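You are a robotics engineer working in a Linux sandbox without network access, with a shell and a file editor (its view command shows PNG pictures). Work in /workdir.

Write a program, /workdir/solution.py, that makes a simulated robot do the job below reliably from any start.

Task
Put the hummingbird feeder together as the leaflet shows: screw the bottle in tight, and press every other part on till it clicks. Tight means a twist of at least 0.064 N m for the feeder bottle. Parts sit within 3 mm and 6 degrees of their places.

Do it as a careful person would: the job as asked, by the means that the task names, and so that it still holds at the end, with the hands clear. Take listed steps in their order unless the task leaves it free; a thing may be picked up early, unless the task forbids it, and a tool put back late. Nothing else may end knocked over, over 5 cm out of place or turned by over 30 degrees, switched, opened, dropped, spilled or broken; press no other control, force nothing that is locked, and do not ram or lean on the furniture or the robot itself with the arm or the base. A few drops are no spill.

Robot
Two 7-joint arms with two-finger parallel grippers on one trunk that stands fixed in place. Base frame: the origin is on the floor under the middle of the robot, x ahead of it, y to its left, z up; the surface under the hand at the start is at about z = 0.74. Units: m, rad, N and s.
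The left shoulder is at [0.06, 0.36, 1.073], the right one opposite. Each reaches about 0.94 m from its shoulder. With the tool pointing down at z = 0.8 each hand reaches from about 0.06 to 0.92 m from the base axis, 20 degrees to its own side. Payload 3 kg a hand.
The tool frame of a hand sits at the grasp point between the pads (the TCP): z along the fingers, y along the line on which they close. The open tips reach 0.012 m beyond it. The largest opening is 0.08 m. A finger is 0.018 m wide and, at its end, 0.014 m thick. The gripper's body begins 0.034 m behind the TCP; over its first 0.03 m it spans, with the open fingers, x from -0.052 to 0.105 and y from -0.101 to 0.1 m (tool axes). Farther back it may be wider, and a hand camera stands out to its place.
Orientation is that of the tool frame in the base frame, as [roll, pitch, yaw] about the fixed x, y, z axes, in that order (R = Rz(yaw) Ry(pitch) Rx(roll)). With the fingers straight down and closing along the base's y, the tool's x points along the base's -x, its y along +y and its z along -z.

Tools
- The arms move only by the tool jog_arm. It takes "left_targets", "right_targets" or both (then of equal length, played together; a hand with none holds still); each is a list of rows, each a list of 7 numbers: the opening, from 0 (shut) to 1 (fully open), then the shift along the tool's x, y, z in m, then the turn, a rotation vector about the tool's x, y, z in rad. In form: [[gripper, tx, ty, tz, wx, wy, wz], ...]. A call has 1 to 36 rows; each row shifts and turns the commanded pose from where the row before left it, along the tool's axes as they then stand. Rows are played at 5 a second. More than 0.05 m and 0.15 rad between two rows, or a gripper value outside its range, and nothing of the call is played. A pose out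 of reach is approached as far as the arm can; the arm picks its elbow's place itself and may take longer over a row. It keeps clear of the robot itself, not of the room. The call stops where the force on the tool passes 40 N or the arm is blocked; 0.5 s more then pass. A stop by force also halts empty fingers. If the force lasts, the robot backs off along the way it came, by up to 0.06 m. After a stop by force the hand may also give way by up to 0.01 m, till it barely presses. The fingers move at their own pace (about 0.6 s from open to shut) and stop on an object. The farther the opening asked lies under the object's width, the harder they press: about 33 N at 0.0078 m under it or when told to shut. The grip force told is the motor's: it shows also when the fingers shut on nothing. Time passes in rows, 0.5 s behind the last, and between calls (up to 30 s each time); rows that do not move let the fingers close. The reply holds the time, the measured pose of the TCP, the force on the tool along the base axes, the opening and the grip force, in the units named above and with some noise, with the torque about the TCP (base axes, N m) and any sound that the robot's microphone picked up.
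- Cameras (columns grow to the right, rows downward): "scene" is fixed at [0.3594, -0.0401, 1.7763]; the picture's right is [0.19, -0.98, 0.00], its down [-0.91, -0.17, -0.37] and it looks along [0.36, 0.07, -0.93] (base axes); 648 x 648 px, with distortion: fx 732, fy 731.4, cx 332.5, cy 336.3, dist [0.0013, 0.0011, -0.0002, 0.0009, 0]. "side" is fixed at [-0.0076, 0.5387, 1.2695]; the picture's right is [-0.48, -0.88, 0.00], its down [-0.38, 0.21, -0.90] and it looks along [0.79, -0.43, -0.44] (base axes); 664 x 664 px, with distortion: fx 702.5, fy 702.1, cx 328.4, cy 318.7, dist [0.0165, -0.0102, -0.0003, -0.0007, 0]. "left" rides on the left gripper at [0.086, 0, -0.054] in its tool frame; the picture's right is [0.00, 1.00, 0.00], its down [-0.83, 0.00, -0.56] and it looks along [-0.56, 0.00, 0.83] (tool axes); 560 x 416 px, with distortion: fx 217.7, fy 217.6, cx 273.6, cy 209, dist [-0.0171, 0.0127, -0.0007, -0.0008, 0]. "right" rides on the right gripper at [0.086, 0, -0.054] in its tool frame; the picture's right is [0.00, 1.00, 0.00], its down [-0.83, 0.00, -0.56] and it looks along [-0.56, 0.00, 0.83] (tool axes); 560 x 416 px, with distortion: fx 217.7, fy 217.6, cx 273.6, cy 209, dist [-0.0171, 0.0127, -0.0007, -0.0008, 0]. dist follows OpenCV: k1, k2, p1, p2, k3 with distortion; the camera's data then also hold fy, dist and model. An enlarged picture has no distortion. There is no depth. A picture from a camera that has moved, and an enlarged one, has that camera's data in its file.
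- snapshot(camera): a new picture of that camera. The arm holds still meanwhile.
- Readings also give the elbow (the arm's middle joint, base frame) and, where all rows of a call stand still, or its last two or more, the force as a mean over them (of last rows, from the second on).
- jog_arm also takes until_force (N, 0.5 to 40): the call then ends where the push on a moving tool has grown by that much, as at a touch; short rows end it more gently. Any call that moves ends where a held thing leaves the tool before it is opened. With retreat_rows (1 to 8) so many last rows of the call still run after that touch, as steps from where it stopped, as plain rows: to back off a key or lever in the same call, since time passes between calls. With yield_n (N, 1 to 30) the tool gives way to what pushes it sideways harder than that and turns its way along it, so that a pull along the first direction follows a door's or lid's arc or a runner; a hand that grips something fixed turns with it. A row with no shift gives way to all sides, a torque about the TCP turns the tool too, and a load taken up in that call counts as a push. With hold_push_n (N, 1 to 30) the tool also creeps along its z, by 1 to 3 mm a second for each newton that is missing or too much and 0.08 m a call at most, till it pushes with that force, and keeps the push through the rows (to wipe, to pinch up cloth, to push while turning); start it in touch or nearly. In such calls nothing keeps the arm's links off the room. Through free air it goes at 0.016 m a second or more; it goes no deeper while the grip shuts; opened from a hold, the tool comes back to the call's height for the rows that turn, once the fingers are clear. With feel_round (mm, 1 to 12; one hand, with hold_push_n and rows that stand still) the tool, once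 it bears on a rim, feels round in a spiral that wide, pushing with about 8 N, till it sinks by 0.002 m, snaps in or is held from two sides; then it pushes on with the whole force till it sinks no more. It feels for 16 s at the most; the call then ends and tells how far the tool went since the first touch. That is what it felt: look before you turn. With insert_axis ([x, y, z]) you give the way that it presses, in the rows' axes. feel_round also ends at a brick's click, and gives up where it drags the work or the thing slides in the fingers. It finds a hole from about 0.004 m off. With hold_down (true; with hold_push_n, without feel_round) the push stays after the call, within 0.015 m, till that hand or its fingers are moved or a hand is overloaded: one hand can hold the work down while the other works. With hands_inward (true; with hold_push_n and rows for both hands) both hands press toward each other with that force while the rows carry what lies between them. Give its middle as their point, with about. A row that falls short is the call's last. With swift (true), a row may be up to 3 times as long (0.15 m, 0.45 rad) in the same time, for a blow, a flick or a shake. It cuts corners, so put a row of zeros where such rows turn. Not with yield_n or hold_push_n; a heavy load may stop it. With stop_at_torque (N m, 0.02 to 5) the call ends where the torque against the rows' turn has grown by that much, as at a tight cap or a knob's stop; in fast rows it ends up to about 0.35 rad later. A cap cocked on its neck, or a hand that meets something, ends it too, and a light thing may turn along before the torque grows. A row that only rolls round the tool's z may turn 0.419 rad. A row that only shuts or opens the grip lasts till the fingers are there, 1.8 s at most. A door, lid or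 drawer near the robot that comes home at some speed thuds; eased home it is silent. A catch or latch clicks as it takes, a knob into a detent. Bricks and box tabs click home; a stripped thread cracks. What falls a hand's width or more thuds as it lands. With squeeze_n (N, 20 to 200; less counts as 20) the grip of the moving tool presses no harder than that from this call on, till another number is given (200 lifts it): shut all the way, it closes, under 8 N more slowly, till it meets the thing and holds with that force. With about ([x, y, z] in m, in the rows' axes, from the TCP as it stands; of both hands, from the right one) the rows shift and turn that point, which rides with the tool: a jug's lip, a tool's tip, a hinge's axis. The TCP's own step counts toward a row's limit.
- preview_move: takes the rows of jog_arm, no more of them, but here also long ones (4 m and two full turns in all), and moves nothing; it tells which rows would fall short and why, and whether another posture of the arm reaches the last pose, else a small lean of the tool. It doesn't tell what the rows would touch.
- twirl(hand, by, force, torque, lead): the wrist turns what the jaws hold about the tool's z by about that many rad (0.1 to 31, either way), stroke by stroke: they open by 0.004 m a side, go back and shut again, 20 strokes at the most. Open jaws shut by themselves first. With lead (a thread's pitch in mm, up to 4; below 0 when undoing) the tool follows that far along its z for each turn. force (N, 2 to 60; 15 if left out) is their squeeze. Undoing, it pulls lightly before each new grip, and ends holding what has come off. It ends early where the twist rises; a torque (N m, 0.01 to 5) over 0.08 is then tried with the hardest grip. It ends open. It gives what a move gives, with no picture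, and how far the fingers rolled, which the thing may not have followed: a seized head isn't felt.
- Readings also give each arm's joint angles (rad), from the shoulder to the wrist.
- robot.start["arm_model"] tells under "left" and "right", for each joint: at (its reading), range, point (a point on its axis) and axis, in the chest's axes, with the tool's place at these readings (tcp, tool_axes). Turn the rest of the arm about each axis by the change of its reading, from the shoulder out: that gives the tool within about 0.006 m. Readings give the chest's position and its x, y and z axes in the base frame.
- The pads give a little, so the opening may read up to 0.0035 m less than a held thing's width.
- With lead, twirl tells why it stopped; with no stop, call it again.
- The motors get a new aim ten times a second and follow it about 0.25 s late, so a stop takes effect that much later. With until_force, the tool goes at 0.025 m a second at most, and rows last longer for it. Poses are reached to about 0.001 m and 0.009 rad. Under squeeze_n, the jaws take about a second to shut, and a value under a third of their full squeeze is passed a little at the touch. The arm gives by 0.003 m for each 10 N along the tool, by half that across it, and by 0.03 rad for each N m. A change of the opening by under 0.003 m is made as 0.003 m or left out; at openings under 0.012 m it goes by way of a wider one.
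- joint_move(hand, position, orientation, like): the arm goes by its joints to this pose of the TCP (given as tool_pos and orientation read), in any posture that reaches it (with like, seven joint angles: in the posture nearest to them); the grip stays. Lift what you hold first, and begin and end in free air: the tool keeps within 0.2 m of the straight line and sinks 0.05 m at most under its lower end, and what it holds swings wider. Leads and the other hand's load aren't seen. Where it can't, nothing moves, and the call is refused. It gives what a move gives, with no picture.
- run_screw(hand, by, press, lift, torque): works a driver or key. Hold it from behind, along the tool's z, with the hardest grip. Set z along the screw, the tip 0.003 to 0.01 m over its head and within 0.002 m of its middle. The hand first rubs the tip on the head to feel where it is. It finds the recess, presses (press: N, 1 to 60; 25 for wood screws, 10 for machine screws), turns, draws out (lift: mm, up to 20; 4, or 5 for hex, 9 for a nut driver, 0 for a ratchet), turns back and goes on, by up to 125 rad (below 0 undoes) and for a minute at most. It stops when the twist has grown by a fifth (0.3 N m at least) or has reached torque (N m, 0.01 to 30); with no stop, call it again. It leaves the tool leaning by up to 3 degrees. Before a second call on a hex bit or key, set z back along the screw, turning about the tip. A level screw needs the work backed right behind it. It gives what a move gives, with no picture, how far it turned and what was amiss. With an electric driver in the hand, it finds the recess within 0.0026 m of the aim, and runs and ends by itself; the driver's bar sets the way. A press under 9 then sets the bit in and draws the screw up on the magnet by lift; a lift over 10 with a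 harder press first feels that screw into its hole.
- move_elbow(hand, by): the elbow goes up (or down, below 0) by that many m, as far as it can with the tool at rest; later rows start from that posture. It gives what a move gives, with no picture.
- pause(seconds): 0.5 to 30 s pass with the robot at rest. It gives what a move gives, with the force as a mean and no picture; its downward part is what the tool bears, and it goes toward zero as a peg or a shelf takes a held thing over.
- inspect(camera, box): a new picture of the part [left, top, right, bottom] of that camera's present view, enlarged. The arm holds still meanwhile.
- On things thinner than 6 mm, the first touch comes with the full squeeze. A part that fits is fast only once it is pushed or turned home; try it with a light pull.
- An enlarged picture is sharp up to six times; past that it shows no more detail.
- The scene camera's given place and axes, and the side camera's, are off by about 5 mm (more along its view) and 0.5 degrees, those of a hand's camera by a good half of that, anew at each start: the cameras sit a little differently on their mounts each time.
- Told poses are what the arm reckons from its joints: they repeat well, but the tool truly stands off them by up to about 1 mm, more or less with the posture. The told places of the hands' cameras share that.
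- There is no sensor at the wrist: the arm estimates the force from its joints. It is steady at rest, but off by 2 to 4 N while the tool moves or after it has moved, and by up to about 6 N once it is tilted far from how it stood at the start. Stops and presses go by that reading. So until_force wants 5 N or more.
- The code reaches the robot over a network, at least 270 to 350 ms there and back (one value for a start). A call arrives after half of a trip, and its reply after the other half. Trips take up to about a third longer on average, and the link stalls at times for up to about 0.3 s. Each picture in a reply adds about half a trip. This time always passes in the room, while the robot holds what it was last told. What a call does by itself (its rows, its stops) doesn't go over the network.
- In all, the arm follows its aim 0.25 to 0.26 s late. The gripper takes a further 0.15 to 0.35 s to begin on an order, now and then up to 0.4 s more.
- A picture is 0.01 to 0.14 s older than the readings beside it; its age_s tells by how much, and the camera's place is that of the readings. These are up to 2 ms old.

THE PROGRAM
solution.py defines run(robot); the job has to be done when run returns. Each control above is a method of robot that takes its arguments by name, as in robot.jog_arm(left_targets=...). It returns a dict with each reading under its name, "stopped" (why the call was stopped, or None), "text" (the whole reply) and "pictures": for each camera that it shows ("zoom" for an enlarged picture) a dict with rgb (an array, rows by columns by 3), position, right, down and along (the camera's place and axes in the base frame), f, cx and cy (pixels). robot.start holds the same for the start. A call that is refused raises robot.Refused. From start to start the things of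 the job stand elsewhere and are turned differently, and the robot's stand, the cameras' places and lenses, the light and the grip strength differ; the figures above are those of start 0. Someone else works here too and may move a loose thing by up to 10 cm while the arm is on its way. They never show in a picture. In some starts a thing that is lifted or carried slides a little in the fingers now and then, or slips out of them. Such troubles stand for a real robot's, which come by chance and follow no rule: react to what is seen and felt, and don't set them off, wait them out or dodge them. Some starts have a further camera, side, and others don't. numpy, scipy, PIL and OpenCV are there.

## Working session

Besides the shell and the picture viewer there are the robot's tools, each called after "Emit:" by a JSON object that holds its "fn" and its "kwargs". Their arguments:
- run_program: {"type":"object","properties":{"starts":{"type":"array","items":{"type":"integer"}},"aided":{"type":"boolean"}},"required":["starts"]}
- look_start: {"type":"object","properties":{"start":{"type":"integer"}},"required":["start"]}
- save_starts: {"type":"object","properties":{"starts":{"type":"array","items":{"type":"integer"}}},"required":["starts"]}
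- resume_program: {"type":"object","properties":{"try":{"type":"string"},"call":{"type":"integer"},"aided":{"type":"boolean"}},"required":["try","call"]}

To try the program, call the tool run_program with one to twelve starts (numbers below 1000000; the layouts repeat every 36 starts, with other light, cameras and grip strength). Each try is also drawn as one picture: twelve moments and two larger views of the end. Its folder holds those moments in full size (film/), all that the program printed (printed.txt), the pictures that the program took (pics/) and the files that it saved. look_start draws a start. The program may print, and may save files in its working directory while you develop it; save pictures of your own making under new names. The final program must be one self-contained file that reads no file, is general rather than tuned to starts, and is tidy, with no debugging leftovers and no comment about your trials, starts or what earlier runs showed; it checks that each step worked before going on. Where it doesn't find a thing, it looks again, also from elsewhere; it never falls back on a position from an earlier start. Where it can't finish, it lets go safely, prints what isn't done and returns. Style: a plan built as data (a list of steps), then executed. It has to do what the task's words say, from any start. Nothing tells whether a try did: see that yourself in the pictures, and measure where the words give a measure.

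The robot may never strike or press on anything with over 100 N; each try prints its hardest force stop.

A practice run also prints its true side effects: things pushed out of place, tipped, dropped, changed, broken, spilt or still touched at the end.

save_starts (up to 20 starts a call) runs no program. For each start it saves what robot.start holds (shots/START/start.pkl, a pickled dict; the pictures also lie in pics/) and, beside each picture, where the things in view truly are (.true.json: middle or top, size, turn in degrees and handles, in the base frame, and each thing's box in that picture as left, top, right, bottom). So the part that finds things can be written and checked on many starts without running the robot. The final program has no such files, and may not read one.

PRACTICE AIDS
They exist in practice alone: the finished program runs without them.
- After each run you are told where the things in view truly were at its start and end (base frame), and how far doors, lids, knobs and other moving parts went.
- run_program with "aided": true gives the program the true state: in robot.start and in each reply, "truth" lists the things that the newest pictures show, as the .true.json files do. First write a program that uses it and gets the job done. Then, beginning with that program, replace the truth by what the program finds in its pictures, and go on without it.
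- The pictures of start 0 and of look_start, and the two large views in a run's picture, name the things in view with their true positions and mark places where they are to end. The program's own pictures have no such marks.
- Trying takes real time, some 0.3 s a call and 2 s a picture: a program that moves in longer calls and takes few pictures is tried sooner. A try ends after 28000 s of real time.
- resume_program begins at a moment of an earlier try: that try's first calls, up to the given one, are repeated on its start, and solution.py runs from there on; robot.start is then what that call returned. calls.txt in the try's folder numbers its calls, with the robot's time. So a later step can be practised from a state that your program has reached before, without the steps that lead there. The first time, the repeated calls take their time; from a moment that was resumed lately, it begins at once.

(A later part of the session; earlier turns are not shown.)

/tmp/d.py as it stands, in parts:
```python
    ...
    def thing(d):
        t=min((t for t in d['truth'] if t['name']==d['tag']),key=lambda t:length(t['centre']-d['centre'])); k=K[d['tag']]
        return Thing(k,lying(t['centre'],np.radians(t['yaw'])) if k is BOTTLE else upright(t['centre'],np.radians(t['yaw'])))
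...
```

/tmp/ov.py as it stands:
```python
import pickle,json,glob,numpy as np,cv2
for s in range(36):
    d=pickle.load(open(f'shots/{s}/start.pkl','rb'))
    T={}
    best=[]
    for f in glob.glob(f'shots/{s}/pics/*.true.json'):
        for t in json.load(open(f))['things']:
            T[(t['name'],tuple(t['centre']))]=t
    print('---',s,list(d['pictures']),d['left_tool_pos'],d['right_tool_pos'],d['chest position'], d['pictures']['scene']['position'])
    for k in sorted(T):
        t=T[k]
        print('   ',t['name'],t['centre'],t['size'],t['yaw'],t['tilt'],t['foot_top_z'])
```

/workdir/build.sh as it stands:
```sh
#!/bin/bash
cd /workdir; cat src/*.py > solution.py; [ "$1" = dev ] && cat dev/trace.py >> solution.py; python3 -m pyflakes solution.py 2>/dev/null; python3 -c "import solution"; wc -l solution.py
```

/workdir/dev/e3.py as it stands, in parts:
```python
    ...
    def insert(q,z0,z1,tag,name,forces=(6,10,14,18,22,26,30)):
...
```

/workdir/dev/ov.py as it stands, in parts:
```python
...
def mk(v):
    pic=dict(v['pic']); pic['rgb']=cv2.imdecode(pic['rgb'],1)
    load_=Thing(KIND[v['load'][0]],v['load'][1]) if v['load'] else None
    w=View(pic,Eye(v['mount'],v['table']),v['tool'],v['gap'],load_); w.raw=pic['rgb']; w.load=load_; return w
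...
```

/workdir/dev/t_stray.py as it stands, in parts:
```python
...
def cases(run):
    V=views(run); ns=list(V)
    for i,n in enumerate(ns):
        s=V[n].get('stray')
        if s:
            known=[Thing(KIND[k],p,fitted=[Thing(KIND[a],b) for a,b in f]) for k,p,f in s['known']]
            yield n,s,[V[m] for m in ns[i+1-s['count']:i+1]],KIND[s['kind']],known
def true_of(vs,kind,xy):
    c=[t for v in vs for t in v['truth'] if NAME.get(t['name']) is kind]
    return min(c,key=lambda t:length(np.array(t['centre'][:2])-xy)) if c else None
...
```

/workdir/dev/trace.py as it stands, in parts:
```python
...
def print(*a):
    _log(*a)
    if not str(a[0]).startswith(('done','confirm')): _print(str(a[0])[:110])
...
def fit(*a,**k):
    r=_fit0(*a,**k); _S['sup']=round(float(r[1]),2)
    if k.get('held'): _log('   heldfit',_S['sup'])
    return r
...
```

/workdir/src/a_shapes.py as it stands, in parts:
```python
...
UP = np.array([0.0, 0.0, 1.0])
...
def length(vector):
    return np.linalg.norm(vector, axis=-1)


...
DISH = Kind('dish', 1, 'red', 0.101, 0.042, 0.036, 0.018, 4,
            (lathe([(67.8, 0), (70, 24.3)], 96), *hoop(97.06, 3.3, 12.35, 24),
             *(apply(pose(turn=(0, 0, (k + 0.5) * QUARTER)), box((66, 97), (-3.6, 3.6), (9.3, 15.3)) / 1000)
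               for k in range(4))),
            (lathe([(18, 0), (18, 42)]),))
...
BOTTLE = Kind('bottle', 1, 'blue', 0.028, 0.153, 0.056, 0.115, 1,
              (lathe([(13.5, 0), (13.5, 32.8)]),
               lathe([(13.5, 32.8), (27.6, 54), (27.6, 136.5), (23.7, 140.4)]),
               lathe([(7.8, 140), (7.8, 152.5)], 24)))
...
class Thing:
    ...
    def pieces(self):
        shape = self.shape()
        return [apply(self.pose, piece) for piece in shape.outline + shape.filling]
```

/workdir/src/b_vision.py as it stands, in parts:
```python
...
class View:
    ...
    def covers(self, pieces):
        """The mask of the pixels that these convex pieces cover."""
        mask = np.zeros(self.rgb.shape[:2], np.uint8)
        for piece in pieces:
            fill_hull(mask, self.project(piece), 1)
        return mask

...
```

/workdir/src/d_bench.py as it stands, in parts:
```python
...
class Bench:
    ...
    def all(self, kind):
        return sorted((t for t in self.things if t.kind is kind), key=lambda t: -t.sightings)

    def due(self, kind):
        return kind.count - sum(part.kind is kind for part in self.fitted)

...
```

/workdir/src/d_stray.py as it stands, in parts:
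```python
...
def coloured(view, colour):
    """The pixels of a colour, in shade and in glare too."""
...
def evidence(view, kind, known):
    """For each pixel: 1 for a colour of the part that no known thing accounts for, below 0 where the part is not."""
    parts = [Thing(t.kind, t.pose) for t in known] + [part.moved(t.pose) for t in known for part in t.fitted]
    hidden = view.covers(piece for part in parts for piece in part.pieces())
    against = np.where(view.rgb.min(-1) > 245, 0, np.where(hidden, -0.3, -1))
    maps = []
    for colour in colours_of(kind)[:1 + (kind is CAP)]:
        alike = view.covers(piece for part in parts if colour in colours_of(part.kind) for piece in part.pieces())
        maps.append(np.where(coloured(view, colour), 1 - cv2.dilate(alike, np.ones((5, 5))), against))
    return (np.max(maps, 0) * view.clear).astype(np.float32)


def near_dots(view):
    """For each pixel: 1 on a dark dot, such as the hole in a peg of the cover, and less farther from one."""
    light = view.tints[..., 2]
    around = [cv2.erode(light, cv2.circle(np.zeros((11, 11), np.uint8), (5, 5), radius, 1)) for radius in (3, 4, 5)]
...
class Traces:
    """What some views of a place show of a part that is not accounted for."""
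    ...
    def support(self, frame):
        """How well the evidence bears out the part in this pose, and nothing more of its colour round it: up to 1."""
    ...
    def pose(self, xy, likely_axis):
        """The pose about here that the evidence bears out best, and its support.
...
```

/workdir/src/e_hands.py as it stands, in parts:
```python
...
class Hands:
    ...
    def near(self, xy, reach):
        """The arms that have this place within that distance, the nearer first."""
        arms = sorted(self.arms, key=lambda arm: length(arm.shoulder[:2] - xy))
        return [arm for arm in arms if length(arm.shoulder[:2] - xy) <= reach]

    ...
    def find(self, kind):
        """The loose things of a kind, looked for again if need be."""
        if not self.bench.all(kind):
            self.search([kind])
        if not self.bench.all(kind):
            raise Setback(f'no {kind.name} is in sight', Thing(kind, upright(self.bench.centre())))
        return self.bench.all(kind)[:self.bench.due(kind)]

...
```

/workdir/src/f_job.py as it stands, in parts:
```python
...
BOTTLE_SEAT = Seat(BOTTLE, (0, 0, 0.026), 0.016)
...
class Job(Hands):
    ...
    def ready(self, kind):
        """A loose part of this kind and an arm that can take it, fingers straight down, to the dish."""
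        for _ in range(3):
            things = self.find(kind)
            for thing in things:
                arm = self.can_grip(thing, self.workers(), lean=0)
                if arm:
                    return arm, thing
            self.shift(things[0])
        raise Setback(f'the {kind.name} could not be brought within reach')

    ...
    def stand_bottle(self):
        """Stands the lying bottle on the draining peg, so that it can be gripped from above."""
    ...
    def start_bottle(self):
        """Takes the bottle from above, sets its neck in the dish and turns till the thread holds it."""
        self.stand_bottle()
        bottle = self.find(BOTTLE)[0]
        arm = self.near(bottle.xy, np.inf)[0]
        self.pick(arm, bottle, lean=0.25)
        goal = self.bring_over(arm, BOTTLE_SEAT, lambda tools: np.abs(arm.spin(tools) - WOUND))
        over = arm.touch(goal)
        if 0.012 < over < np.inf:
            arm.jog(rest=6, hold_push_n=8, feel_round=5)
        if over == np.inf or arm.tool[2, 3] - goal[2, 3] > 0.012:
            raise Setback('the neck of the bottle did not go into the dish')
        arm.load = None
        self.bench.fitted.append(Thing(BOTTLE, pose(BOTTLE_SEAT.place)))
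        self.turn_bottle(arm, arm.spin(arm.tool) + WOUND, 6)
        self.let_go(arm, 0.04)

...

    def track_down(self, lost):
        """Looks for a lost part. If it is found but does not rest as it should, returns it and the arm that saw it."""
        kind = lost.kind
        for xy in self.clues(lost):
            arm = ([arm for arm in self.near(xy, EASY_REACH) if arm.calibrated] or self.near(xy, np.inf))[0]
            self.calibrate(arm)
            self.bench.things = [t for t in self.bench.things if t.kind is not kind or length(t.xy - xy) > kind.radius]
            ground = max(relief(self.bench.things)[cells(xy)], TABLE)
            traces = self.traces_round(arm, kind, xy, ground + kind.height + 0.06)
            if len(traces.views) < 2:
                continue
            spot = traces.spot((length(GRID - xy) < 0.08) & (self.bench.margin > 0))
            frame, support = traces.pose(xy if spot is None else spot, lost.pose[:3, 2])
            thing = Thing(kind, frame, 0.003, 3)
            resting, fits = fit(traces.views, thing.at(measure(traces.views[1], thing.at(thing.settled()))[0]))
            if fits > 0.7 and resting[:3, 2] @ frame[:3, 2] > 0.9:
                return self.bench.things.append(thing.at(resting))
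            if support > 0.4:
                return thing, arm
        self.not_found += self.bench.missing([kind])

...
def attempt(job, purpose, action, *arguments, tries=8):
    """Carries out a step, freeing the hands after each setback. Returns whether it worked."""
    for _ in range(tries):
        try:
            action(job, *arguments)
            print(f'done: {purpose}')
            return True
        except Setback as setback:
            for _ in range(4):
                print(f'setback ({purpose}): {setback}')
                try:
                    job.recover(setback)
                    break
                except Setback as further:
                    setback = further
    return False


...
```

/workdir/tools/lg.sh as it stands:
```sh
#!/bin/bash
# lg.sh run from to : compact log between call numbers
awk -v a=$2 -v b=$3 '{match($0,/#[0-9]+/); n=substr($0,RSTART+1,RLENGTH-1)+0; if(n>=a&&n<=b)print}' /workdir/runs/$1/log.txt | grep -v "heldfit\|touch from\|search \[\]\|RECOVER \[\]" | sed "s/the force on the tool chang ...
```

View /tmp/ov.png

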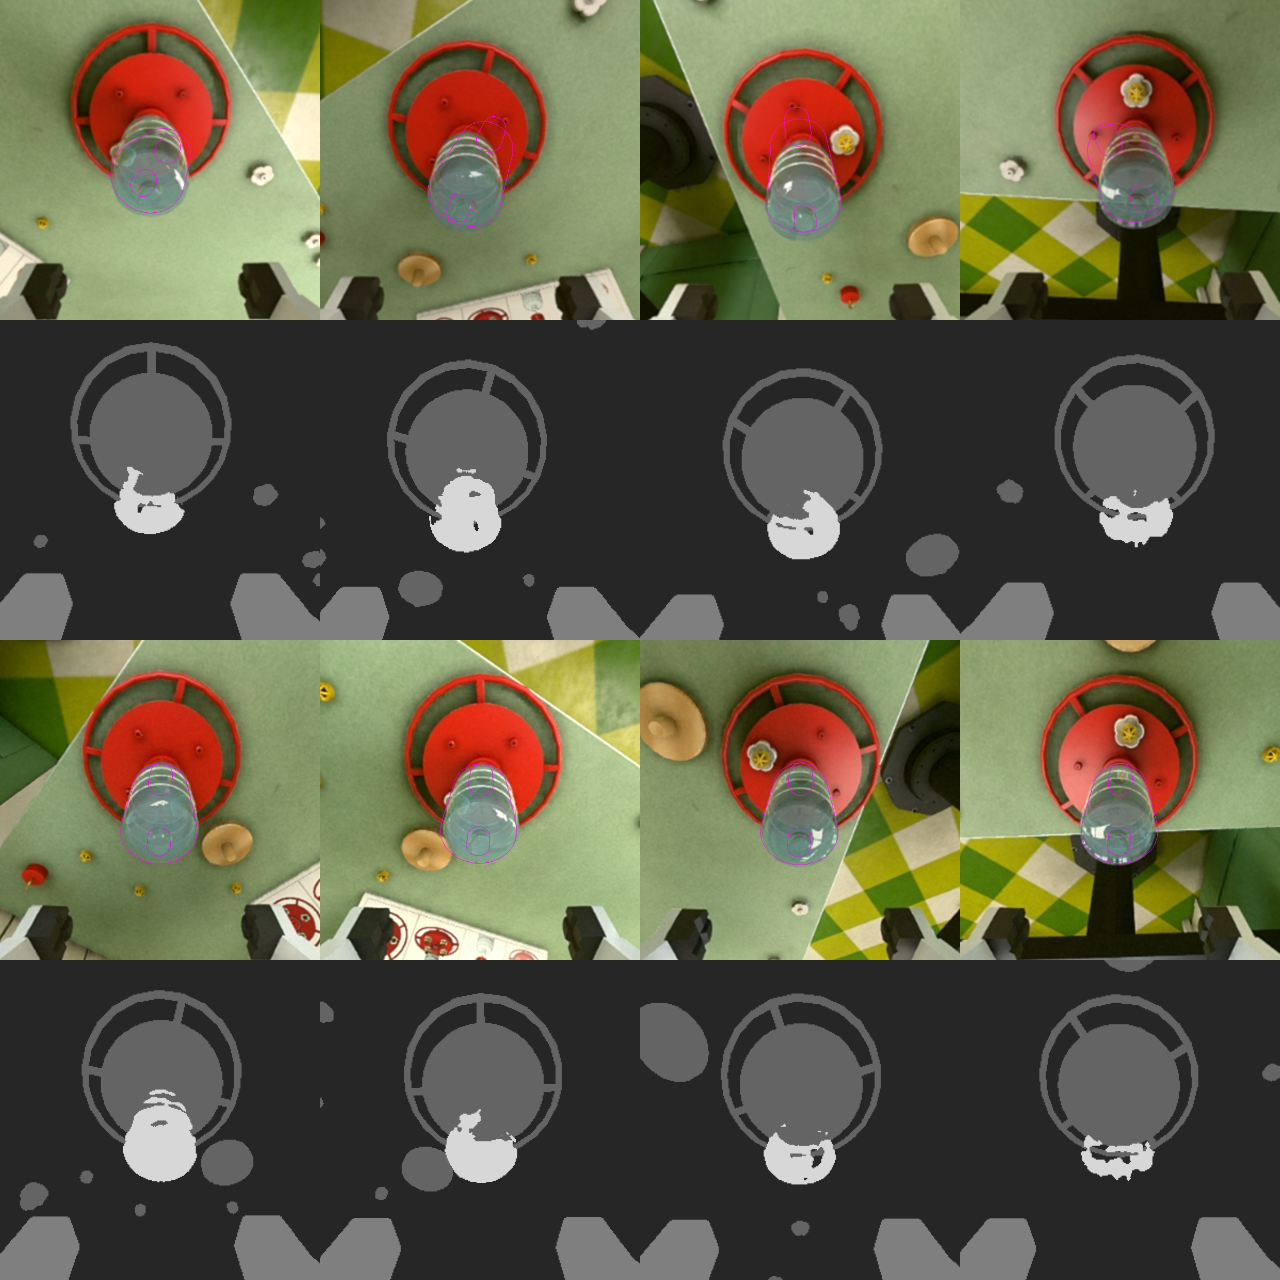

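```bash
cd /workdir; python3 - <<'E'
import sys; sys.path.insert(0,'tools'); from sub import sub
sub('src/d_stray.py',
("""        maps.append(np.where(coloured(view, colour), 1 - cv2.dilate(alike, np.ones((5, 5))), against))
""","""        maps.append(np.where(coloured(view, colour), 1 - cv2.dilate(alike, np.ones((5, 5))), against))
    if kind is BOTTLE:      # in front of red things it looks grey
        red, other = (view.covers(piece for part in parts if (part.kind.colour == 'red') == is_red
                                  for piece in part.pieces()) for is_red in (True, False))
        greyed = cv2.erode(red, np.ones((3, 3))) & ~cv2.dilate(other, np.ones((5, 5))) & (view.tints[..., 0] < 0.35)
        maps.append(np.where(greyed, 1, -1))
"""))
E
./build.sh; cat > dev/t_hub.py <<'E'
import sys; sys.path.insert(0,'/workdir/dev')
from t_stray import *
for run in sys.argv[1:]:
    k=0
    for n,s,vs,kind,known in cases(run):
        if kind is not BOTTLE or s['reach']>0.1 and k>0: continue
        dish=[t for t in known if t.kind is DISH]
        if not dish: continue
        ws=[mk(v) for v in vs]; tr=Traces(ws,kind,known); t=true_of(vs,kind,s['xy'])
        f=dish[0].pose@pose((0,0,0.034))
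        print(run,n,'dist',round(length(dish[0].xy-s['xy']),3),'hub support %.2f'%tr.support(f),'fit %.2f'%fit(ws,Thing(BOTTLE,f))[1],t and (t['centre'],t['tilt']))
        k+=1
        if k>5: break
E
python3 dev/t_hub.py 029_start27 029_start28 029_start29 029_start30; python3 dev/t_stray.py 029_start30:214 029_start29:209 2>&1 | tail
```

```text
1916 solution.py
029_start27 185 dist 0.063 hub support -0.56 fit 0.13 ([0.685, -0.154, 0.769], 90)
029_start28 150 dist 0.187 hub support -0.50 fit 0.00 ([0.796, -0.18, 0.768], 90)
029_start28 215 dist 0.022 hub support -0.39 fit 0.21 ([0.36, -0.581, 0.028], 90)
029_start28 431 dist 0.071 hub support -0.52 fit 0.17 ([0.36, -0.581, 0.028], 90)
029_start28 617 dist 0.071 hub support -0.52 fit 0.18 ([0.36, -0.581, 0.028], 90)
029_start28 712 dist 0.071 hub support -0.52 fit 0.14 ([0.36, -0.581, 0.028], 90)
029_start28 811 dist 0.071 hub support -0.52 fit 0.18 ([0.36, -0.581, 0.028], 90)
029_start29 209 dist 0.0 hub support 0.52 fit 0.95 ([0.613, -0.061, 0.851], 0)
029_start29 237 dist 0.032 hub support 0.53 fit 0.93 ([0.613, -0.061, 0.851], 0)
029_start29 258 dist 0.053 hub support 0.65 fit 0.93 ([0.613, -0.061, 0.851], 0)
029_start29 273 dist 0.054 hub support 0.63 fit 0.92 ([0.613, -0.061, 0.851], 0)
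029_start29 404 dist 0.004 hub support 0.54 fit 0.95 ([0.613, -0.061, 0.851], 0)
029_start29 432 dist 0.031 hub support 0.54 fit 0.94 ([0.613, -0.061, 0.851], 0)
029_start30 214 dist 0.002 hub support 0.48 fit 0.92 ([0.629, 0.071, 0.851], 0)
029_start30 246 dist 0.027 hub support 0.49 fit 0.85 ([0.629, 0.071, 0.851], 0)
029_start30 259 dist 0.055 hub support 0.50 fit 0.91 ([0.629, 0.071, 0.851], 0)
029_start30 376 dist 0.015 hub support 0.46 fit 0.89 ([0.629, 0.071, 0.851], 0)
029_start30 402 dist 0.029 hub support 0.51 fit 0.88 ([0.629, 0.071, 0.851], 0)
029_start30 423 dist 0.056 hub support 0.54 fit 0.90 ([0.629, 0.071, 0.851], 0)
029_start30 214 bottle 9s q 0.50 rest 0.41 tilt 0 true 0 [-0.1 -0.1 -2. ]
029_start29 209 bottle 8s q 0.55 rest 0.45 tilt 1 true 0 [-0.8  0.4 -2.4]
```

```bash
cd /workdir; python3 - <<'E'
import sys; sys.path.insert(0,'tools'); from sub import sub
sub('src/f_job.py',
("""        self.stand_bottle()
        bottle = self.find(BOTTLE)[0]
        arm = self.near(bottle.xy, np.inf)[0]
""","""        if not self.bench.due(BOTTLE):
            return
        self.stand_bottle()
        bottle = self.find(BOTTLE)[0]
        arm = self.near(bottle.xy, np.inf)[0]
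"""),
("""            if len(traces.views) < 2:
                continue
""","""            if len(traces.views) < 2:
                continue
            if kind is BOTTLE and self.stands_in_dish(traces.views):
                self.bench.things = [thing for thing in self.bench.things if thing.kind is not BOTTLE]
                return self.bench.fitted.append(Thing(BOTTLE, pose(BOTTLE_SEAT.place)))
"""),
("""    def track_down(self, lost):
""","""    def stands_in_dish(self, views):
        \"\"\"Whether the bottle has dropped neck first into the dish, onto the start of the thread.\"\"\"
        frames = [dish.pose @ pose(BOTTLE_SEAT.place + 0.008 * UP) for dish in self.bench.all(DISH)]
        return any(fit(views, Thing(BOTTLE, frame))[1] > 0.7 for frame in frames)

    def track_down(self, lost):
"""),
("""            for _ in range(4):
                print(f'setback""","""            for _ in range(3):
                print(f'setback"""))
E
./build.sh dev
```

```text
2011 solution.py
```

Emit:
{"fn": "run_program", "kwargs": {"starts": [18,25,26,27,28,29,30,31], "aided": true}}

```text
start 18: the program ran to its end; ended at 883 s after 465 calls; force stops 0; side effects: none; picture: runs/030_start18/film.png
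truly, at the start (base frame, m): nectar dish middle [0.682, -0.007, 0.761], turned -111.0 degrees; feeder cover middle [0.748, 0.244, 0.752], turned 78.0 degrees; feeder flower middle [0.607, 0.199, 0.749], turned 129.0 degrees; bee guard middle [0.664, -0.208, 0.748], turned 1.0 degrees; feeder flower middle [0.601, 0.404, 0.749], turned 84.0 degrees; bee guard middle [0.878, -0.119, 0.748], turned -60.0 degrees; feeder flower middle [0.717, 0.374, 0.749], turned -84.0 degrees; bee guard middle [0.874, -0.24, 0.748], turned -71.0 degrees; feeder flower middle [0.558, 0.286, 0.749], turned -165.0 degrees; bee guard middle [0.738, -0.357, 0.748], turned 175.0 degrees; feeder bottle middle [0.622, -0.378, 0.768], turned -177.0 degrees; hanger cap middle [0.808, -0.43, 0.76], turned -12.0 degrees; draining peg middle [0.772, -0.229, 0.761], turned -90.0 degrees
truly, at the end (base frame, m): nectar dish middle [0.657, -0.016, 0.761], turned -131.0 degrees; feeder cover middle [0.657, -0.016, 0.77], turned 49.0 degrees; feeder flower middle [0.695, -0.049, 0.776], turned 172.0 degrees; bee guard middle [0.695, -0.049, 0.787], turned 20.0 degrees; feeder flower middle [0.62, 0.017, 0.776], turned 104.0 degrees; bee guard middle [0.62, 0.017, 0.787], turned -100.0 degrees; feeder flower middle [0.69, 0.022, 0.776], turned 175.0 degrees; bee guard middle [0.624, -0.053, 0.787], turned -160.0 degrees; feeder flower middle [0.624, -0.053, 0.776], turned 106.0 degrees; bee guard middle [0.69, 0.022, 0.787], turned 157.0 degrees; feeder bottle middle [0.657, -0.016, 0.843], turned -72.0 degrees; hanger cap middle [0.657, -0.016, 0.929], turned 131.0 degrees; draining peg middle [0.771, -0.23, 0.761], turned -90.0 degrees
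setback (press bee guard 1 on): the bee guard is not as it was
setback (press bee guard 1 on): no way to grip the bee guard
setback (press bee guard 2 on): no way to grip the bee guard
setback (press bee guard 3 on): the bee guard is not as it was
the feeder is together

start 25: the program ran to its end; ended at 908 s after 457 calls; force stops 0; side effects: none; picture: runs/030_start25/film.png
truly, at the start (base frame, m): nectar dish middle [0.769, 0.093, 0.761], turned -173.0 degrees; feeder cover middle [0.861, 0.404, 0.752], turned -136.0 degrees; feeder flower middle [0.586, 0.033, 0.749], turned 176.0 degrees; bee guard middle [0.56, -0.047, 0.748], turned -175.0 degrees; feeder flower middle [0.725, 0.39, 0.749], turned -1.0 degrees; bee guard middle [0.619, 0.117, 0.748], turned -19.0 degrees; feeder flower middle [0.597, 0.253, 0.749], turned -139.0 degrees; bee guard middle [0.722, -0.266, 0.748], turned -23.0 degrees; feeder flower middle [0.622, 0.362, 0.749], turned 27.0 degrees; bee guard middle [0.68, -0.271, 0.748], turned 35.0 degrees; feeder bottle middle [0.624, -0.06, 0.768], turned 177.0 degrees; hanger cap middle [0.649, -0.157, 0.76], turned -71.0 degrees; draining peg middle [0.772, -0.129, 0.761], turned -90.0 degrees
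truly, at the end (base frame, m): nectar dish middle [0.625, 0.077, 0.761], turned 130.0 degrees; feeder cover middle [0.625, 0.077, 0.77], turned 131.0 degrees; feeder flower middle [0.663, 0.11, 0.776], turned 168.0 degrees; bee guard middle [0.587, 0.044, 0.787], turned -168.0 degrees; feeder flower middle [0.658, 0.04, 0.776], turned -177.0 degrees; bee guard middle [0.658, 0.04, 0.787], turned -27.0 degrees; feeder flower middle [0.587, 0.044, 0.776], turned 163.0 degrees; bee guard middle [0.663, 0.11, 0.787], turned 11.0 degrees; feeder flower middle [0.592, 0.115, 0.776], turned 89.0 degrees; bee guard middle [0.592, 0.115, 0.787], turned -109.0 degrees; feeder bottle middle [0.625, 0.077, 0.843], turned -121.0 degrees; hanger cap middle [0.625, 0.077, 0.929], turned 46.0 degrees
setback (press the cover on): the cover slipped out of the fingers
the feeder is together

start 26: the program ran to its end; ended at 853 s after 425 calls; force stops 0; side effects: none; picture: runs/030_start26/film.png
truly, at the start (base frame, m): nectar dish middle [0.769, -0.054, 0.761], turned 12.0 degrees; feeder cover middle [0.726, 0.185, 0.752], turned -154.0 degrees; feeder flower middle [0.564, 0.15, 0.749], turned 130.0 degrees; bee guard middle [0.569, -0.021, 0.748], turned 166.0 degrees; feeder flower middle [0.76, 0.471, 0.749], turned 86.0 degrees; bee guard middle [0.657, -0.274, 0.748], turned -15.0 degrees; feeder flower middle [0.661, 0.36, 0.749], turned 39.0 degrees; bee guard middle [0.685, -0.207, 0.748], turned 29.0 degrees; feeder flower middle [0.732, 0.343, 0.749], turned -20.0 degrees; bee guard middle [0.658, -0.42, 0.748], turned -144.0 degrees; feeder bottle middle [0.607, -0.389, 0.768], turned -25.0 degrees; hanger cap middle [0.86, -0.282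, 0.76], turned -131.0 degrees; draining peg middle [0.772, -0.229, 0.761], turned -90.0 degrees
truly, at the end (base frame, m): nectar dish middle [0.657, -0.052, 0.761], turned -31.0 degrees; feeder cover middle [0.657, -0.052, 0.77], turned 59.0 degrees; feeder flower middle [0.614, -0.027, 0.776], turned -173.0 degrees; bee guard middle [0.7, -0.078, 0.787], turned 127.0 degrees; feeder flower middle [0.631, -0.095, 0.776], turned 38.0 degrees; bee guard middle [0.682, -0.009, 0.787], turned -30.0 degrees; feeder flower middle [0.682, -0.009, 0.776], turned -101.0 degrees; bee guard middle [0.614, -0.027, 0.787], turned -32.0 degrees; feeder flower middle [0.7, -0.078, 0.776], turned 40.0 degrees; bee guard middle [0.631, -0.095, 0.787], turned 131.0 degrees; feeder bottle middle [0.657, -0.052, 0.843], turned -132.0 degrees; hanger cap middle [0.657, -0.052, 0.929], turned 146.0 degrees; draining peg middle [0.772, -0.227, 0.761], turned -90.0 degrees
setback (stand the bottle on the draining peg): the bottle is not as it was
the feeder is together

start 27: the program ran to its end; ended at 705 s after 366 calls; force stops 0; side effects: none; picture: runs/030_start27/film.png
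truly, at the start (base frame, m): nectar dish middle [0.754, 0.037, 0.761], turned 71.0 degrees; feeder cover middle [0.78, 0.3, 0.752], turned -83.0 degrees; feeder flower middle [0.525, 0.215, 0.749], turned 130.0 degrees; bee guard middle [0.709, -0.322, 0.748], turned -120.0 degrees; feeder flower middle [0.652, 0.247, 0.749], turned -80.0 degrees; bee guard middle [0.557, -0.308, 0.748], turned 159.0 degrees; feeder flower middle [0.584, 0.088, 0.749], turned 29.0 degrees; bee guard middle [0.699, -0.276, 0.748], turned -157.0 degrees; feeder flower middle [0.584, 0.167, 0.749], turned 16.0 degrees; bee guard middle [0.614, -0.347, 0.748], turned 62.0 degrees; feeder bottle middle [0.604, -0.134, 0.768], turned -48.0 degrees; hanger cap middle [0.805, -0.281, 0.76], turned -137.0 degrees; leaflet middle [1.004, 0.068, 0.873], turned -91.0 degrees; draining peg middle [0.772, -0.179, 0.761], turned -90.0 degrees
truly, at the end (base frame, m): nectar dish middle [0.69, 0.002, 0.761], turned 31.0 degrees; feeder cover middle [0.69, 0.002, 0.77], turned -149.0 degrees; feeder flower middle [0.664, 0.045, 0.776], turned 157.0 degrees; bee guard middle [0.715, -0.041, 0.787], turned -122.0 degrees; feeder flower middle [0.647, -0.024, 0.776], turned 159.0 degrees; bee guard middle [0.647, -0.024, 0.787], turned 120.0 degrees; feeder flower middle [0.715, -0.041, 0.776], turned 10.0 degrees; bee guard middle [0.664, 0.045, 0.787], turned -177.0 degrees; feeder flower middle [0.733, 0.027, 0.776], turned -130.0 degrees; bee guard middle [0.733, 0.027, 0.787], turned 2.0 degrees; feeder bottle middle [0.69, 0.002, 0.843], turned -119.0 degrees; hanger cap middle [0.69, 0.002, 0.929], turned -66.0 degrees; draining peg middle [0.772, -0.179, 0.761], turned -90.0 degrees
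the feeder is together

start 28: the program ran to its end; ended at 719 s after 386 calls; force stops 0; side effects: none; picture: runs/030_start28/film.png
truly, at the start (base frame, m): nectar dish middle [0.678, -0.023, 0.761], turned 94.0 degrees; feeder cover middle [0.742, 0.215, 0.752], turned 164.0 degrees; feeder flower middle [0.576, 0.207, 0.749], turned 148.0 degrees; bee guard middle [0.532, -0.197, 0.748], turned 121.0 degrees; feeder flower middle [0.575, 0.467, 0.749], turned 63.0 degrees; bee guard middle [0.757, -0.347, 0.748], turned 117.0 degrees; feeder flower middle [0.554, 0.344, 0.749], turned -40.0 degrees; bee guard middle [0.608, -0.266, 0.748], turned -148.0 degrees; feeder flower middle [0.679, 0.443, 0.749], turned -140.0 degrees; bee guard middle [0.929, -0.29, 0.748], turned -95.0 degrees; feeder bottle middle [0.813, -0.128, 0.768], turned 69.0 degrees; hanger cap middle [0.699, -0.388, 0.76], turned 141.0 degrees; draining peg middle [0.744, -0.231, 0.761], turned -99.0 degrees
truly, at the end (base frame, m): nectar dish middle [0.657, -0.031, 0.761], turned 30.0 degrees; feeder cover middle [0.657, -0.031, 0.77], turned 29.0 degrees; feeder flower middle [0.682, -0.075, 0.776], turned 153.0 degrees; bee guard middle [0.682, -0.075, 0.787], turned -62.0 degrees; feeder flower middle [0.614, -0.056, 0.776], turned 9.0 degrees; bee guard middle [0.701, -0.007, 0.787], turned 118.0 degrees; feeder flower middle [0.701, -0.007, 0.776], turned 156.0 degrees; bee guard middle [0.633, 0.012, 0.787], turned -177.0 degrees; feeder flower middle [0.633, 0.012, 0.776], turned -126.0 degrees; bee guard middle [0.614, -0.056, 0.787], turned 117.0 degrees; feeder bottle middle [0.657, -0.031, 0.843], turned -31.0 degrees; hanger cap middle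 [0.657, -0.031, 0.929], turned 27.0 degrees; draining peg middle [0.743, -0.231, 0.761], turned -99.0 degrees
setback (press bee guard 1 on): the bee guard is not as it was
the feeder is together

start 29: the program ran to its end; ended at 835 s after 429 calls; force stops 0; side effects: none; picture: runs/030_start29/film.png
truly, at the start (base frame, m): nectar dish middle [0.751, 0.143, 0.761], turned -15.0 degrees; feeder cover middle [0.809, 0.375, 0.752], turned -79.0 degrees; feeder flower middle [0.556, 0.067, 0.749], turned -36.0 degrees; bee guard middle [0.589, -0.003, 0.748], turned 50.0 degrees; feeder flower middle [0.595, 0.517, 0.749], turned 47.0 degrees; bee guard middle [0.623, -0.256, 0.748], turned -139.0 degrees; feeder flower middle [0.56, 0.202, 0.749], turned 157.0 degrees; bee guard middle [0.864, -0.129, 0.748], turned -108.0 degrees; feeder flower middle [0.581, 0.406, 0.749], turned -54.0 degrees; bee guard middle [0.74, -0.257, 0.748], turned -33.0 degrees; feeder bottle middle [0.688, -0.274, 0.768], turned -75.0 degrees; hanger cap middle [0.827, -0.217, 0.76], turned -116.0 degrees; draining peg middle [0.772, -0.079, 0.761], turned -90.0 degrees
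truly, at the end (base frame, m): nectar dish middle [0.619, -0.055, 0.761], turned -65.0 degrees; feeder cover middle [0.619, -0.055, 0.77], turned -155.0 degrees; feeder flower middle [0.639, -0.101, 0.776], turned 9.0 degrees; bee guard middle [0.639, -0.101, 0.787], turned -6.0 degrees; feeder flower middle [0.573, -0.076, 0.776], turned -64.0 degrees; bee guard middle [0.664, -0.035, 0.787], turned -125.0 degrees; feeder flower middle [0.664, -0.035, 0.776], turned 8.0 degrees; bee guard middle [0.598, -0.01, 0.787], turned 175.0 degrees; feeder flower middle [0.598, -0.01, 0.776], turned -63.0 degrees; bee guard middle [0.573, -0.076, 0.787], turned -42.0 degrees; feeder bottle middle [0.619, -0.055, 0.843], turned -124.0 degrees; hanger cap middle [0.619, -0.055, 0.929], turned -153.0 degrees
the feeder is together

start 30: the program ran to its end; ended at 549 s after 299 calls; force stops 1, the hardest at 41 N; side effects: none; picture: runs/030_start30/film.png
truly, at the start (base frame, m): nectar dish middle [0.701, 0.097, 0.761], turned 91.0 degrees; feeder cover middle [0.712, 0.337, 0.752], turned -167.0 degrees; feeder flower middle [0.562, 0.033, 0.749], turned 106.0 degrees; bee guard middle [0.657, -0.389, 0.748], turned 81.0 degrees; feeder flower middle [0.561, 0.496, 0.749], turned -5.0 degrees; bee guard middle [0.625, -0.192, 0.748], turned 132.0 degrees; feeder flower middle [0.562, 0.24, 0.749], turned -160.0 degrees; bee guard middle [0.604, -0.08, 0.748], turned -85.0 degrees; feeder flower middle [0.555, 0.428, 0.749], turned -32.0 degrees; bee guard middle [0.884, 0.073, 0.748], turned 14.0 degrees; feeder bottle middle [0.734, -0.035, 0.768], turned 129.0 degrees; hanger cap middle [0.663, -0.248, 0.76], turned -122.0 degrees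; draining peg middle [0.814, -0.124, 0.761], turned -76.0 degrees
truly, at the end (base frame, m): nectar dish middle [0.633, 0.071, 0.761], turned 93.0 degrees; feeder cover middle [0.633, 0.071, 0.77], turned -178.0 degrees; feeder flower middle [0.683, 0.073, 0.776], turned 76.0 degrees; bee guard middle [0.583, 0.069, 0.787], turned 63.0 degrees; feeder flower middle [0.635, 0.021, 0.776], turned -145.0 degrees; bee guard middle [0.631, 0.121, 0.787], turned -179.0 degrees; feeder flower middle [0.631, 0.121, 0.776], turned 148.0 degrees; bee guard middle [0.683, 0.073, 0.787], turned -115.0 degrees; feeder flower middle [0.583, 0.069, 0.776], turned 71.0 degrees; bee guard middle [0.884, 0.073, 0.748], turned 14.0 degrees; feeder bottle middle [0.74, -0.043, 0.768], turned 128.0 degrees; hanger cap middle [0.663, -0.248, 0.76], turned -122.0 degrees
setback (press bee guard 4 on): the left arm stopped in row 9 (left hand): the arm was blocked (forearm on som
setback (press bee guard 4 on): the left arm stopped in row 4 (left hand): the arm was blocked; the commanded 
setback (press bee guard 4 on): the left arm stopped in row 4 (left hand): the arm was blocked (forearm on som
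setback (press bee guard 4 on): the fingers met something on the way to the bee guard
setback (press bee guard 4 on): the left arm stopped in row 4 (left hand): the arm was blocked; the commanded 
setback (press bee guard 4 on): the left arm stopped in row 4 (left hand): the arm was blocked (forearm on som
setback (press bee guard 4 on): the fingers met something on the way to the bee guard
setback (press bee guard 4 on): the left arm stopped in row 4 (left hand): the arm was blocked; the commanded 
not done: press bee guard 4 on; lay the hanger cap ready; stand the bottle on the draining peg; set the bottle

start 31: the program ran to its end; ended at 809 s after 421 calls; force stops 1, the hardest at 40 N; side effects: none; picture: runs/030_start31/film.png
truly, at the start (base frame, m): nectar dish middle [0.758, 0.025, 0.761], turned -92.0 degrees; feeder cover middle [0.72, 0.269, 0.752], turned 70.0 degrees; feeder flower middle [0.81, 0.45, 0.749], turned 29.0 degrees; bee guard middle [0.901, -0.191, 0.748], turned 152.0 degrees; feeder flower middle [0.569, 0.098, 0.749], turned -24.0 degrees; bee guard middle [0.57, -0.138, 0.748], turned -179.0 degrees; feeder flower middle [0.552, 0.198, 0.749], turned 113.0 degrees; bee guard middle [0.573, -0.027, 0.748], turned 50.0 degrees; feeder flower middle [0.589, 0.294, 0.749], turned 170.0 degrees; bee guard middle [0.605, -0.09, 0.748], turned 99.0 degrees; feeder bottle middle [0.648, -0.297, 0.768], turned -10.0 degrees; hanger cap middle [0.604, -0.219, 0.76], turned -37.0 degrees; draining peg middle [0.772, -0.179, 0.761], turned -90.0 degrees
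truly, at the end (base frame, m): nectar dish middle [0.685, 0.017, 0.761], turned -147.0 degrees; feeder cover middle [0.685, 0.017, 0.77], turned 33.0 degrees; feeder flower middle [0.643, -0.01, 0.776], turned -59.0 degrees; bee guard middle [0.643, -0.01, 0.787], turned 2.0 degrees; feeder flower middle [0.712, -0.024, 0.776], turned -55.0 degrees; bee guard middle [0.727, 0.045, 0.787], turned 65.0 degrees; feeder flower middle [0.727, 0.045, 0.776], turned 14.0 degrees; bee guard middle [0.657, 0.059, 0.787], turned 3.0 degrees; feeder flower middle [0.657, 0.059, 0.776], turned 162.0 degrees; bee guard middle [0.712, -0.024, 0.787], turned -179.0 degrees; feeder bottle middle [0.685, 0.017, 0.843], turned -117.0 degrees; hanger cap middle [0.685, 0.017, 0.929], turned 37.0 degrees; draining peg middle [0.771, -0.178, 0.761], turned -90.0 degrees
the feeder is together
```

```bash
cd /workdir; tools/lg.sh 030_start30 215 299 220 | head -60; grep -n "forearm" runs/030_start30/log.txt | head -2 | cut -c1-400; cat tools/arm.sh
```

```text
#217] done: press bee guard 2 on
#217] pick right bee guard [ 0.655 -0.3875]
#220] saw bee guard [ 0.6581 -0.3879] yaw 19.6 0.93 err=[1.1 1.1] z=[0.74, 0.756] tilt=0
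#225] holds 0.017 at [ 0.6192 -0.0296 13.5961] lean 0 spin 0.30
#228] in hand: shift [-3.4 0.2 4.1] turn [0. 8.9 0. ] err=[2.5 4.5] z=[0.814, 0.83] tilt=0
#228] saw dish [0.6302 0.0691] yaw 2.0 0.96 err=[-0.8 1.1] z=[0.74, 0.782] tilt=0
#231] jog right {uf: 6} [0.5775, 0.065, 0.797] f [-2.2, 0.5, 2.3] tz -0.02 gap 0.017 
#231] touched at [0.6 1.3 1.5]
#232] jog right {hp: 10} [0.5781, 0.065, 0.7934] f [-3.5, -1.0, 9.6] tz 0.0 gap 0.017 
#233] jog right {hp: 18} [0.5795, 0.0663, 0.7936] f [-5.5, -3.0, 17.3] tz -0.05 gap 0.017 
#234] jog right {hp: 25} [0.58, 0.0667, 0.7935] f [-7.7, -3.6, 22.4] tz -0.06 gap 0.017 
#235] jog right {hp: 30} [0.5808, 0.0672, 0.7931] f [-7.9, -4.6, 28.6] tz -0.02 gap 0.017 
#236] jog right {uf: 37} [0.5826, 0.0679, 0.7925] f [-2.3, -1.0, 6.9] tz 0.15 gap 0.017 the force on the tool passed its limit at 41 
#241] saw dish [0.633 0.0705] yaw 2.1 0.96 err=[-0. 1.5] z=[0.74, 0.782] tilt=0
#244] jog right {uf: 6} [0.5845, 0.0694, 0.8082] f [-1.9, 1.2, 2.8] tz 0.25 gap 0.0 
#244] touched at [0.9 0.5 1.2]
#245] jog right {hp: 10} [0.5839, 0.0693, 0.8069] f [-3.1, -1.7, 9.0] tz 0.14 gap 0.0 ['heard: snap']
#247] done: press bee guard 3 on
#247] pick left bee guard [0.88 0.075]
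#251] saw bee guard [0.8844 0.0736] yaw 14.2 1.0 err=[0.4 0.6] z=[0.74, 0.756] tilt=0
#253] jog left {} [0.8805, 0.0725, 0.7805] f [0.6, 1.8, -2.3] tz -0.35 gap 0.0278 the arm was blocked (forearm on something out ['the left forearm leant on something, up to 23 N']
#253] setback (press bee guard 4 on): the left arm stopped in row 9 (left hand): the arm was blocked (forearm on something outside); the commanded pose is now the measured one
#254] jog left {} [0.8798, 0.0728, 0.8295] f [-0.5, -0.4, -1.7] tz -0.24 gap 0.0278 ['the left forearm leant on something, up to 6 N']
#254] pick left bee guard [0.8844 0.0736]
#257] saw bee guard [0.8845 0.0733] yaw 14.2 1.0 err=[0.5 0.3] z=[0.74, 0.756] tilt=0
#259] jog left {} [0.88, 0.0731, 0.7793] f [-0.4, 1.1, -1.9] tz -0.18 gap 0.028 the arm was blocked; the commanded pose is no ['the left forearm leant on something, up to 27 N']
#259] setback (press bee guard 4 on): the left arm stopped in row 4 (left hand): the arm was blocked; the commanded pose is now the measured one
#260] pick left bee guard [0.8845 0.0733]
#263] saw bee guard [0.8847 0.0735] yaw 13.6 1.0 err=[0.7 0.5] z=[0.74, 0.756] tilt=0
#265] jog left {} [0.8803, 0.0728, 0.7797] f [-0.4, 1.7, -2.1] tz -0.13 gap 0.0278 the arm was blocked (forearm on something out ['the left forearm leant on something, up to 21 N']
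#265] setback (press bee guard 4 on): the left arm stopped in row 4 (left hand): the arm was blocked (forearm on something outside); the commanded pose is now the measured one
#266] jog left {} [0.88, 0.0737, 0.8281] f [0.0, 0.7, -2.7] tz -0.29 gap 0.0278 ['the left forearm leant on something, up to 7 N']
#266] pick left bee guard [0.8847 0.0735]
#269] saw bee guard [0.8847 0.0737] yaw 13.5 1.0 err=[0.7 0.7] z=[0.74, 0.756] tilt=0
#271] jog left {} [0.8817, 0.0719, 0.7807] f [-0.7, 1.0, -3.1] tz -0.27 gap 0.028 ['the left forearm leant on something, up to 19 N']
#272] jog left {uf: 10} [0.8848, 0.07, 0.7833] f [-1.6, 0.8, -2.7] tz -0.36 gap 0.028 the arm was blocked (forearm on something out ['the left forearm leant on something, up to 45 N', 'hardest press of base, trunk or arm
#272] setback (press bee guard 4 on): the fingers met something on the way to the bee guard
#273] jog left {} [0.8843, 0.0712, 0.832] f [-0.3, -0.8, -2.9] tz -0.28 gap 0.028 ['the left forearm leant on something, up to 7 N', 'hardest press of base, trunk or arm so far: 44 N']
#273] pick left bee guard [0.8847 0.0737]
#275] jog left {} [0.8805, 0.0735, 0.8165] f [0.3, 0.3, -1.0] tz -0.04 gap 0.0795 ['hardest press of base, trunk or arm so far: 44 N']
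#276] saw bee guard [0.8848 0.0734] yaw 15.2 1.0 err=[0.8 0.4] z=[0.74, 0.756] tilt=0
#278] jog left {} [0.8807, 0.0741, 0.7782] f [-0.7, -0.3, -1.8] tz -0.26 gap 0.0397 the arm was blocked; the commanded pose is no ['the left forearm leant on something, up to 12 N', 'hardest press of base, trunk or arm s
#278] setback (press bee guard 4 on): the left arm stopped in row 4 (left hand): the arm was blocked; the commanded pose is now the measured one
#279] jog left {} [0.8805, 0.0741, 0.8282] f [-0.8, 0.6, -2.0] tz 0.04 gap 0.0278 ['hardest press of base, trunk or arm so far: 44 N']
#279] pick left bee guard [0.8848 0.0734]
#281] jog left {} [0.8807, 0.0734, 0.8171] f [-1.0, 1.2, -1.5] tz -0.22 gap 0.0798 ['hardest press of base, trunk or arm so far: 44 N']
#282] saw bee guard [0.8846 0.0737] yaw 14.4 1.0 err=[0.6 0.7] z=[0.74, 0.756] tilt=0
#284] jog left {} [0.8804, 0.0729, 0.7792] f [-1.1, -0.3, -3.8] tz -0.23 gap 0.0277 the arm was blocked (forearm on something out ['the left forearm leant on something, up to 10 N', 'hardest press of base, trunk or arm s
#284] setback (press bee guard 4 on): the left arm stopped in row 4 (left hand): the arm was blocked (forearm on something outside); the commanded pose is now the measured one
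#285] jog left {} [0.8795, 0.0724, 0.8289] f [0.2, 0.3, -2.4] tz -0.12 gap 0.0277 ['hardest press of base, trunk or arm so far: 44 N']
#285] pick left bee guard [0.8846 0.0737]
#287] jog left {} [0.88, 0.0741, 0.817] f [0.0, 1.9, -1.6] tz -0.3 gap 0.0798 ['hardest press of base, trunk or arm so far: 44 N']
#288] saw bee guard [0.8845 0.0737] yaw 15.1 1.0 err=[0.5 0.7] z=[0.74, 0.756] tilt=0
#290] jog left {} [0.8813, 0.0718, 0.7791] f [0.2, 1.4, -3.1] tz -0.1 gap 0.0277 ['the left forearm leant on something, up to 18 N', 'hardest press of base, trunk or arm so far: 44 N']
#291] jog left {uf: 10} [0.8818, 0.0707, 0.7802] f [0.5, 1.5, -3.5] tz -0.31 gap 0.0277 the arm was blocked (forearm on something out ['the left forearm leant on something, up to 29 N', 'hardest press of base, trunk or a
#291] setback (press bee guard 4 on): the fingers met something on the way to the bee guard
#292] jog left {} [0.8822, 0.0715, 0.8295] f [-0.5, 0.4, -2.2] tz -0.06 gap 0.0277 ['the left forearm leant on something, up to 5 N', 'hardest press of base, trunk or arm so far: 44 N']
#292] pick left bee guard [0.8845 0.0737]
#294] jog left {} [0.8805, 0.0737, 0.817] f [0.6, 0.3, -2.9] tz -0.15 gap 0.08 ['hardest press of base, trunk or arm so far: 44 N']
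#295] saw bee guard [0.8844 0.0738] yaw 14.3 1.0 err=[0.4 0.8] z=[0.74, 0.756] tilt=0
172:[479s #253]    jog left {} [0.8805, 0.0725, 0.7805] f [0.6, 1.8, -2.3] tz -0.35 gap 0.0278 the arm was blocked (forearm on something out ['the left forearm leant on something, up to 23 N']
173:[479s #253] setback (press bee guard 4 on): the left arm stopped in row 9 (left hand): the arm was blocked (forearm on something outside); the commanded pose is now the measured one
#!/bin/bash
awk -v a=$2 -v b=$3 '$1>=a&&$1<=b' /workdir/runs/$1/arm.txt | sed 's/  */ /g'
```

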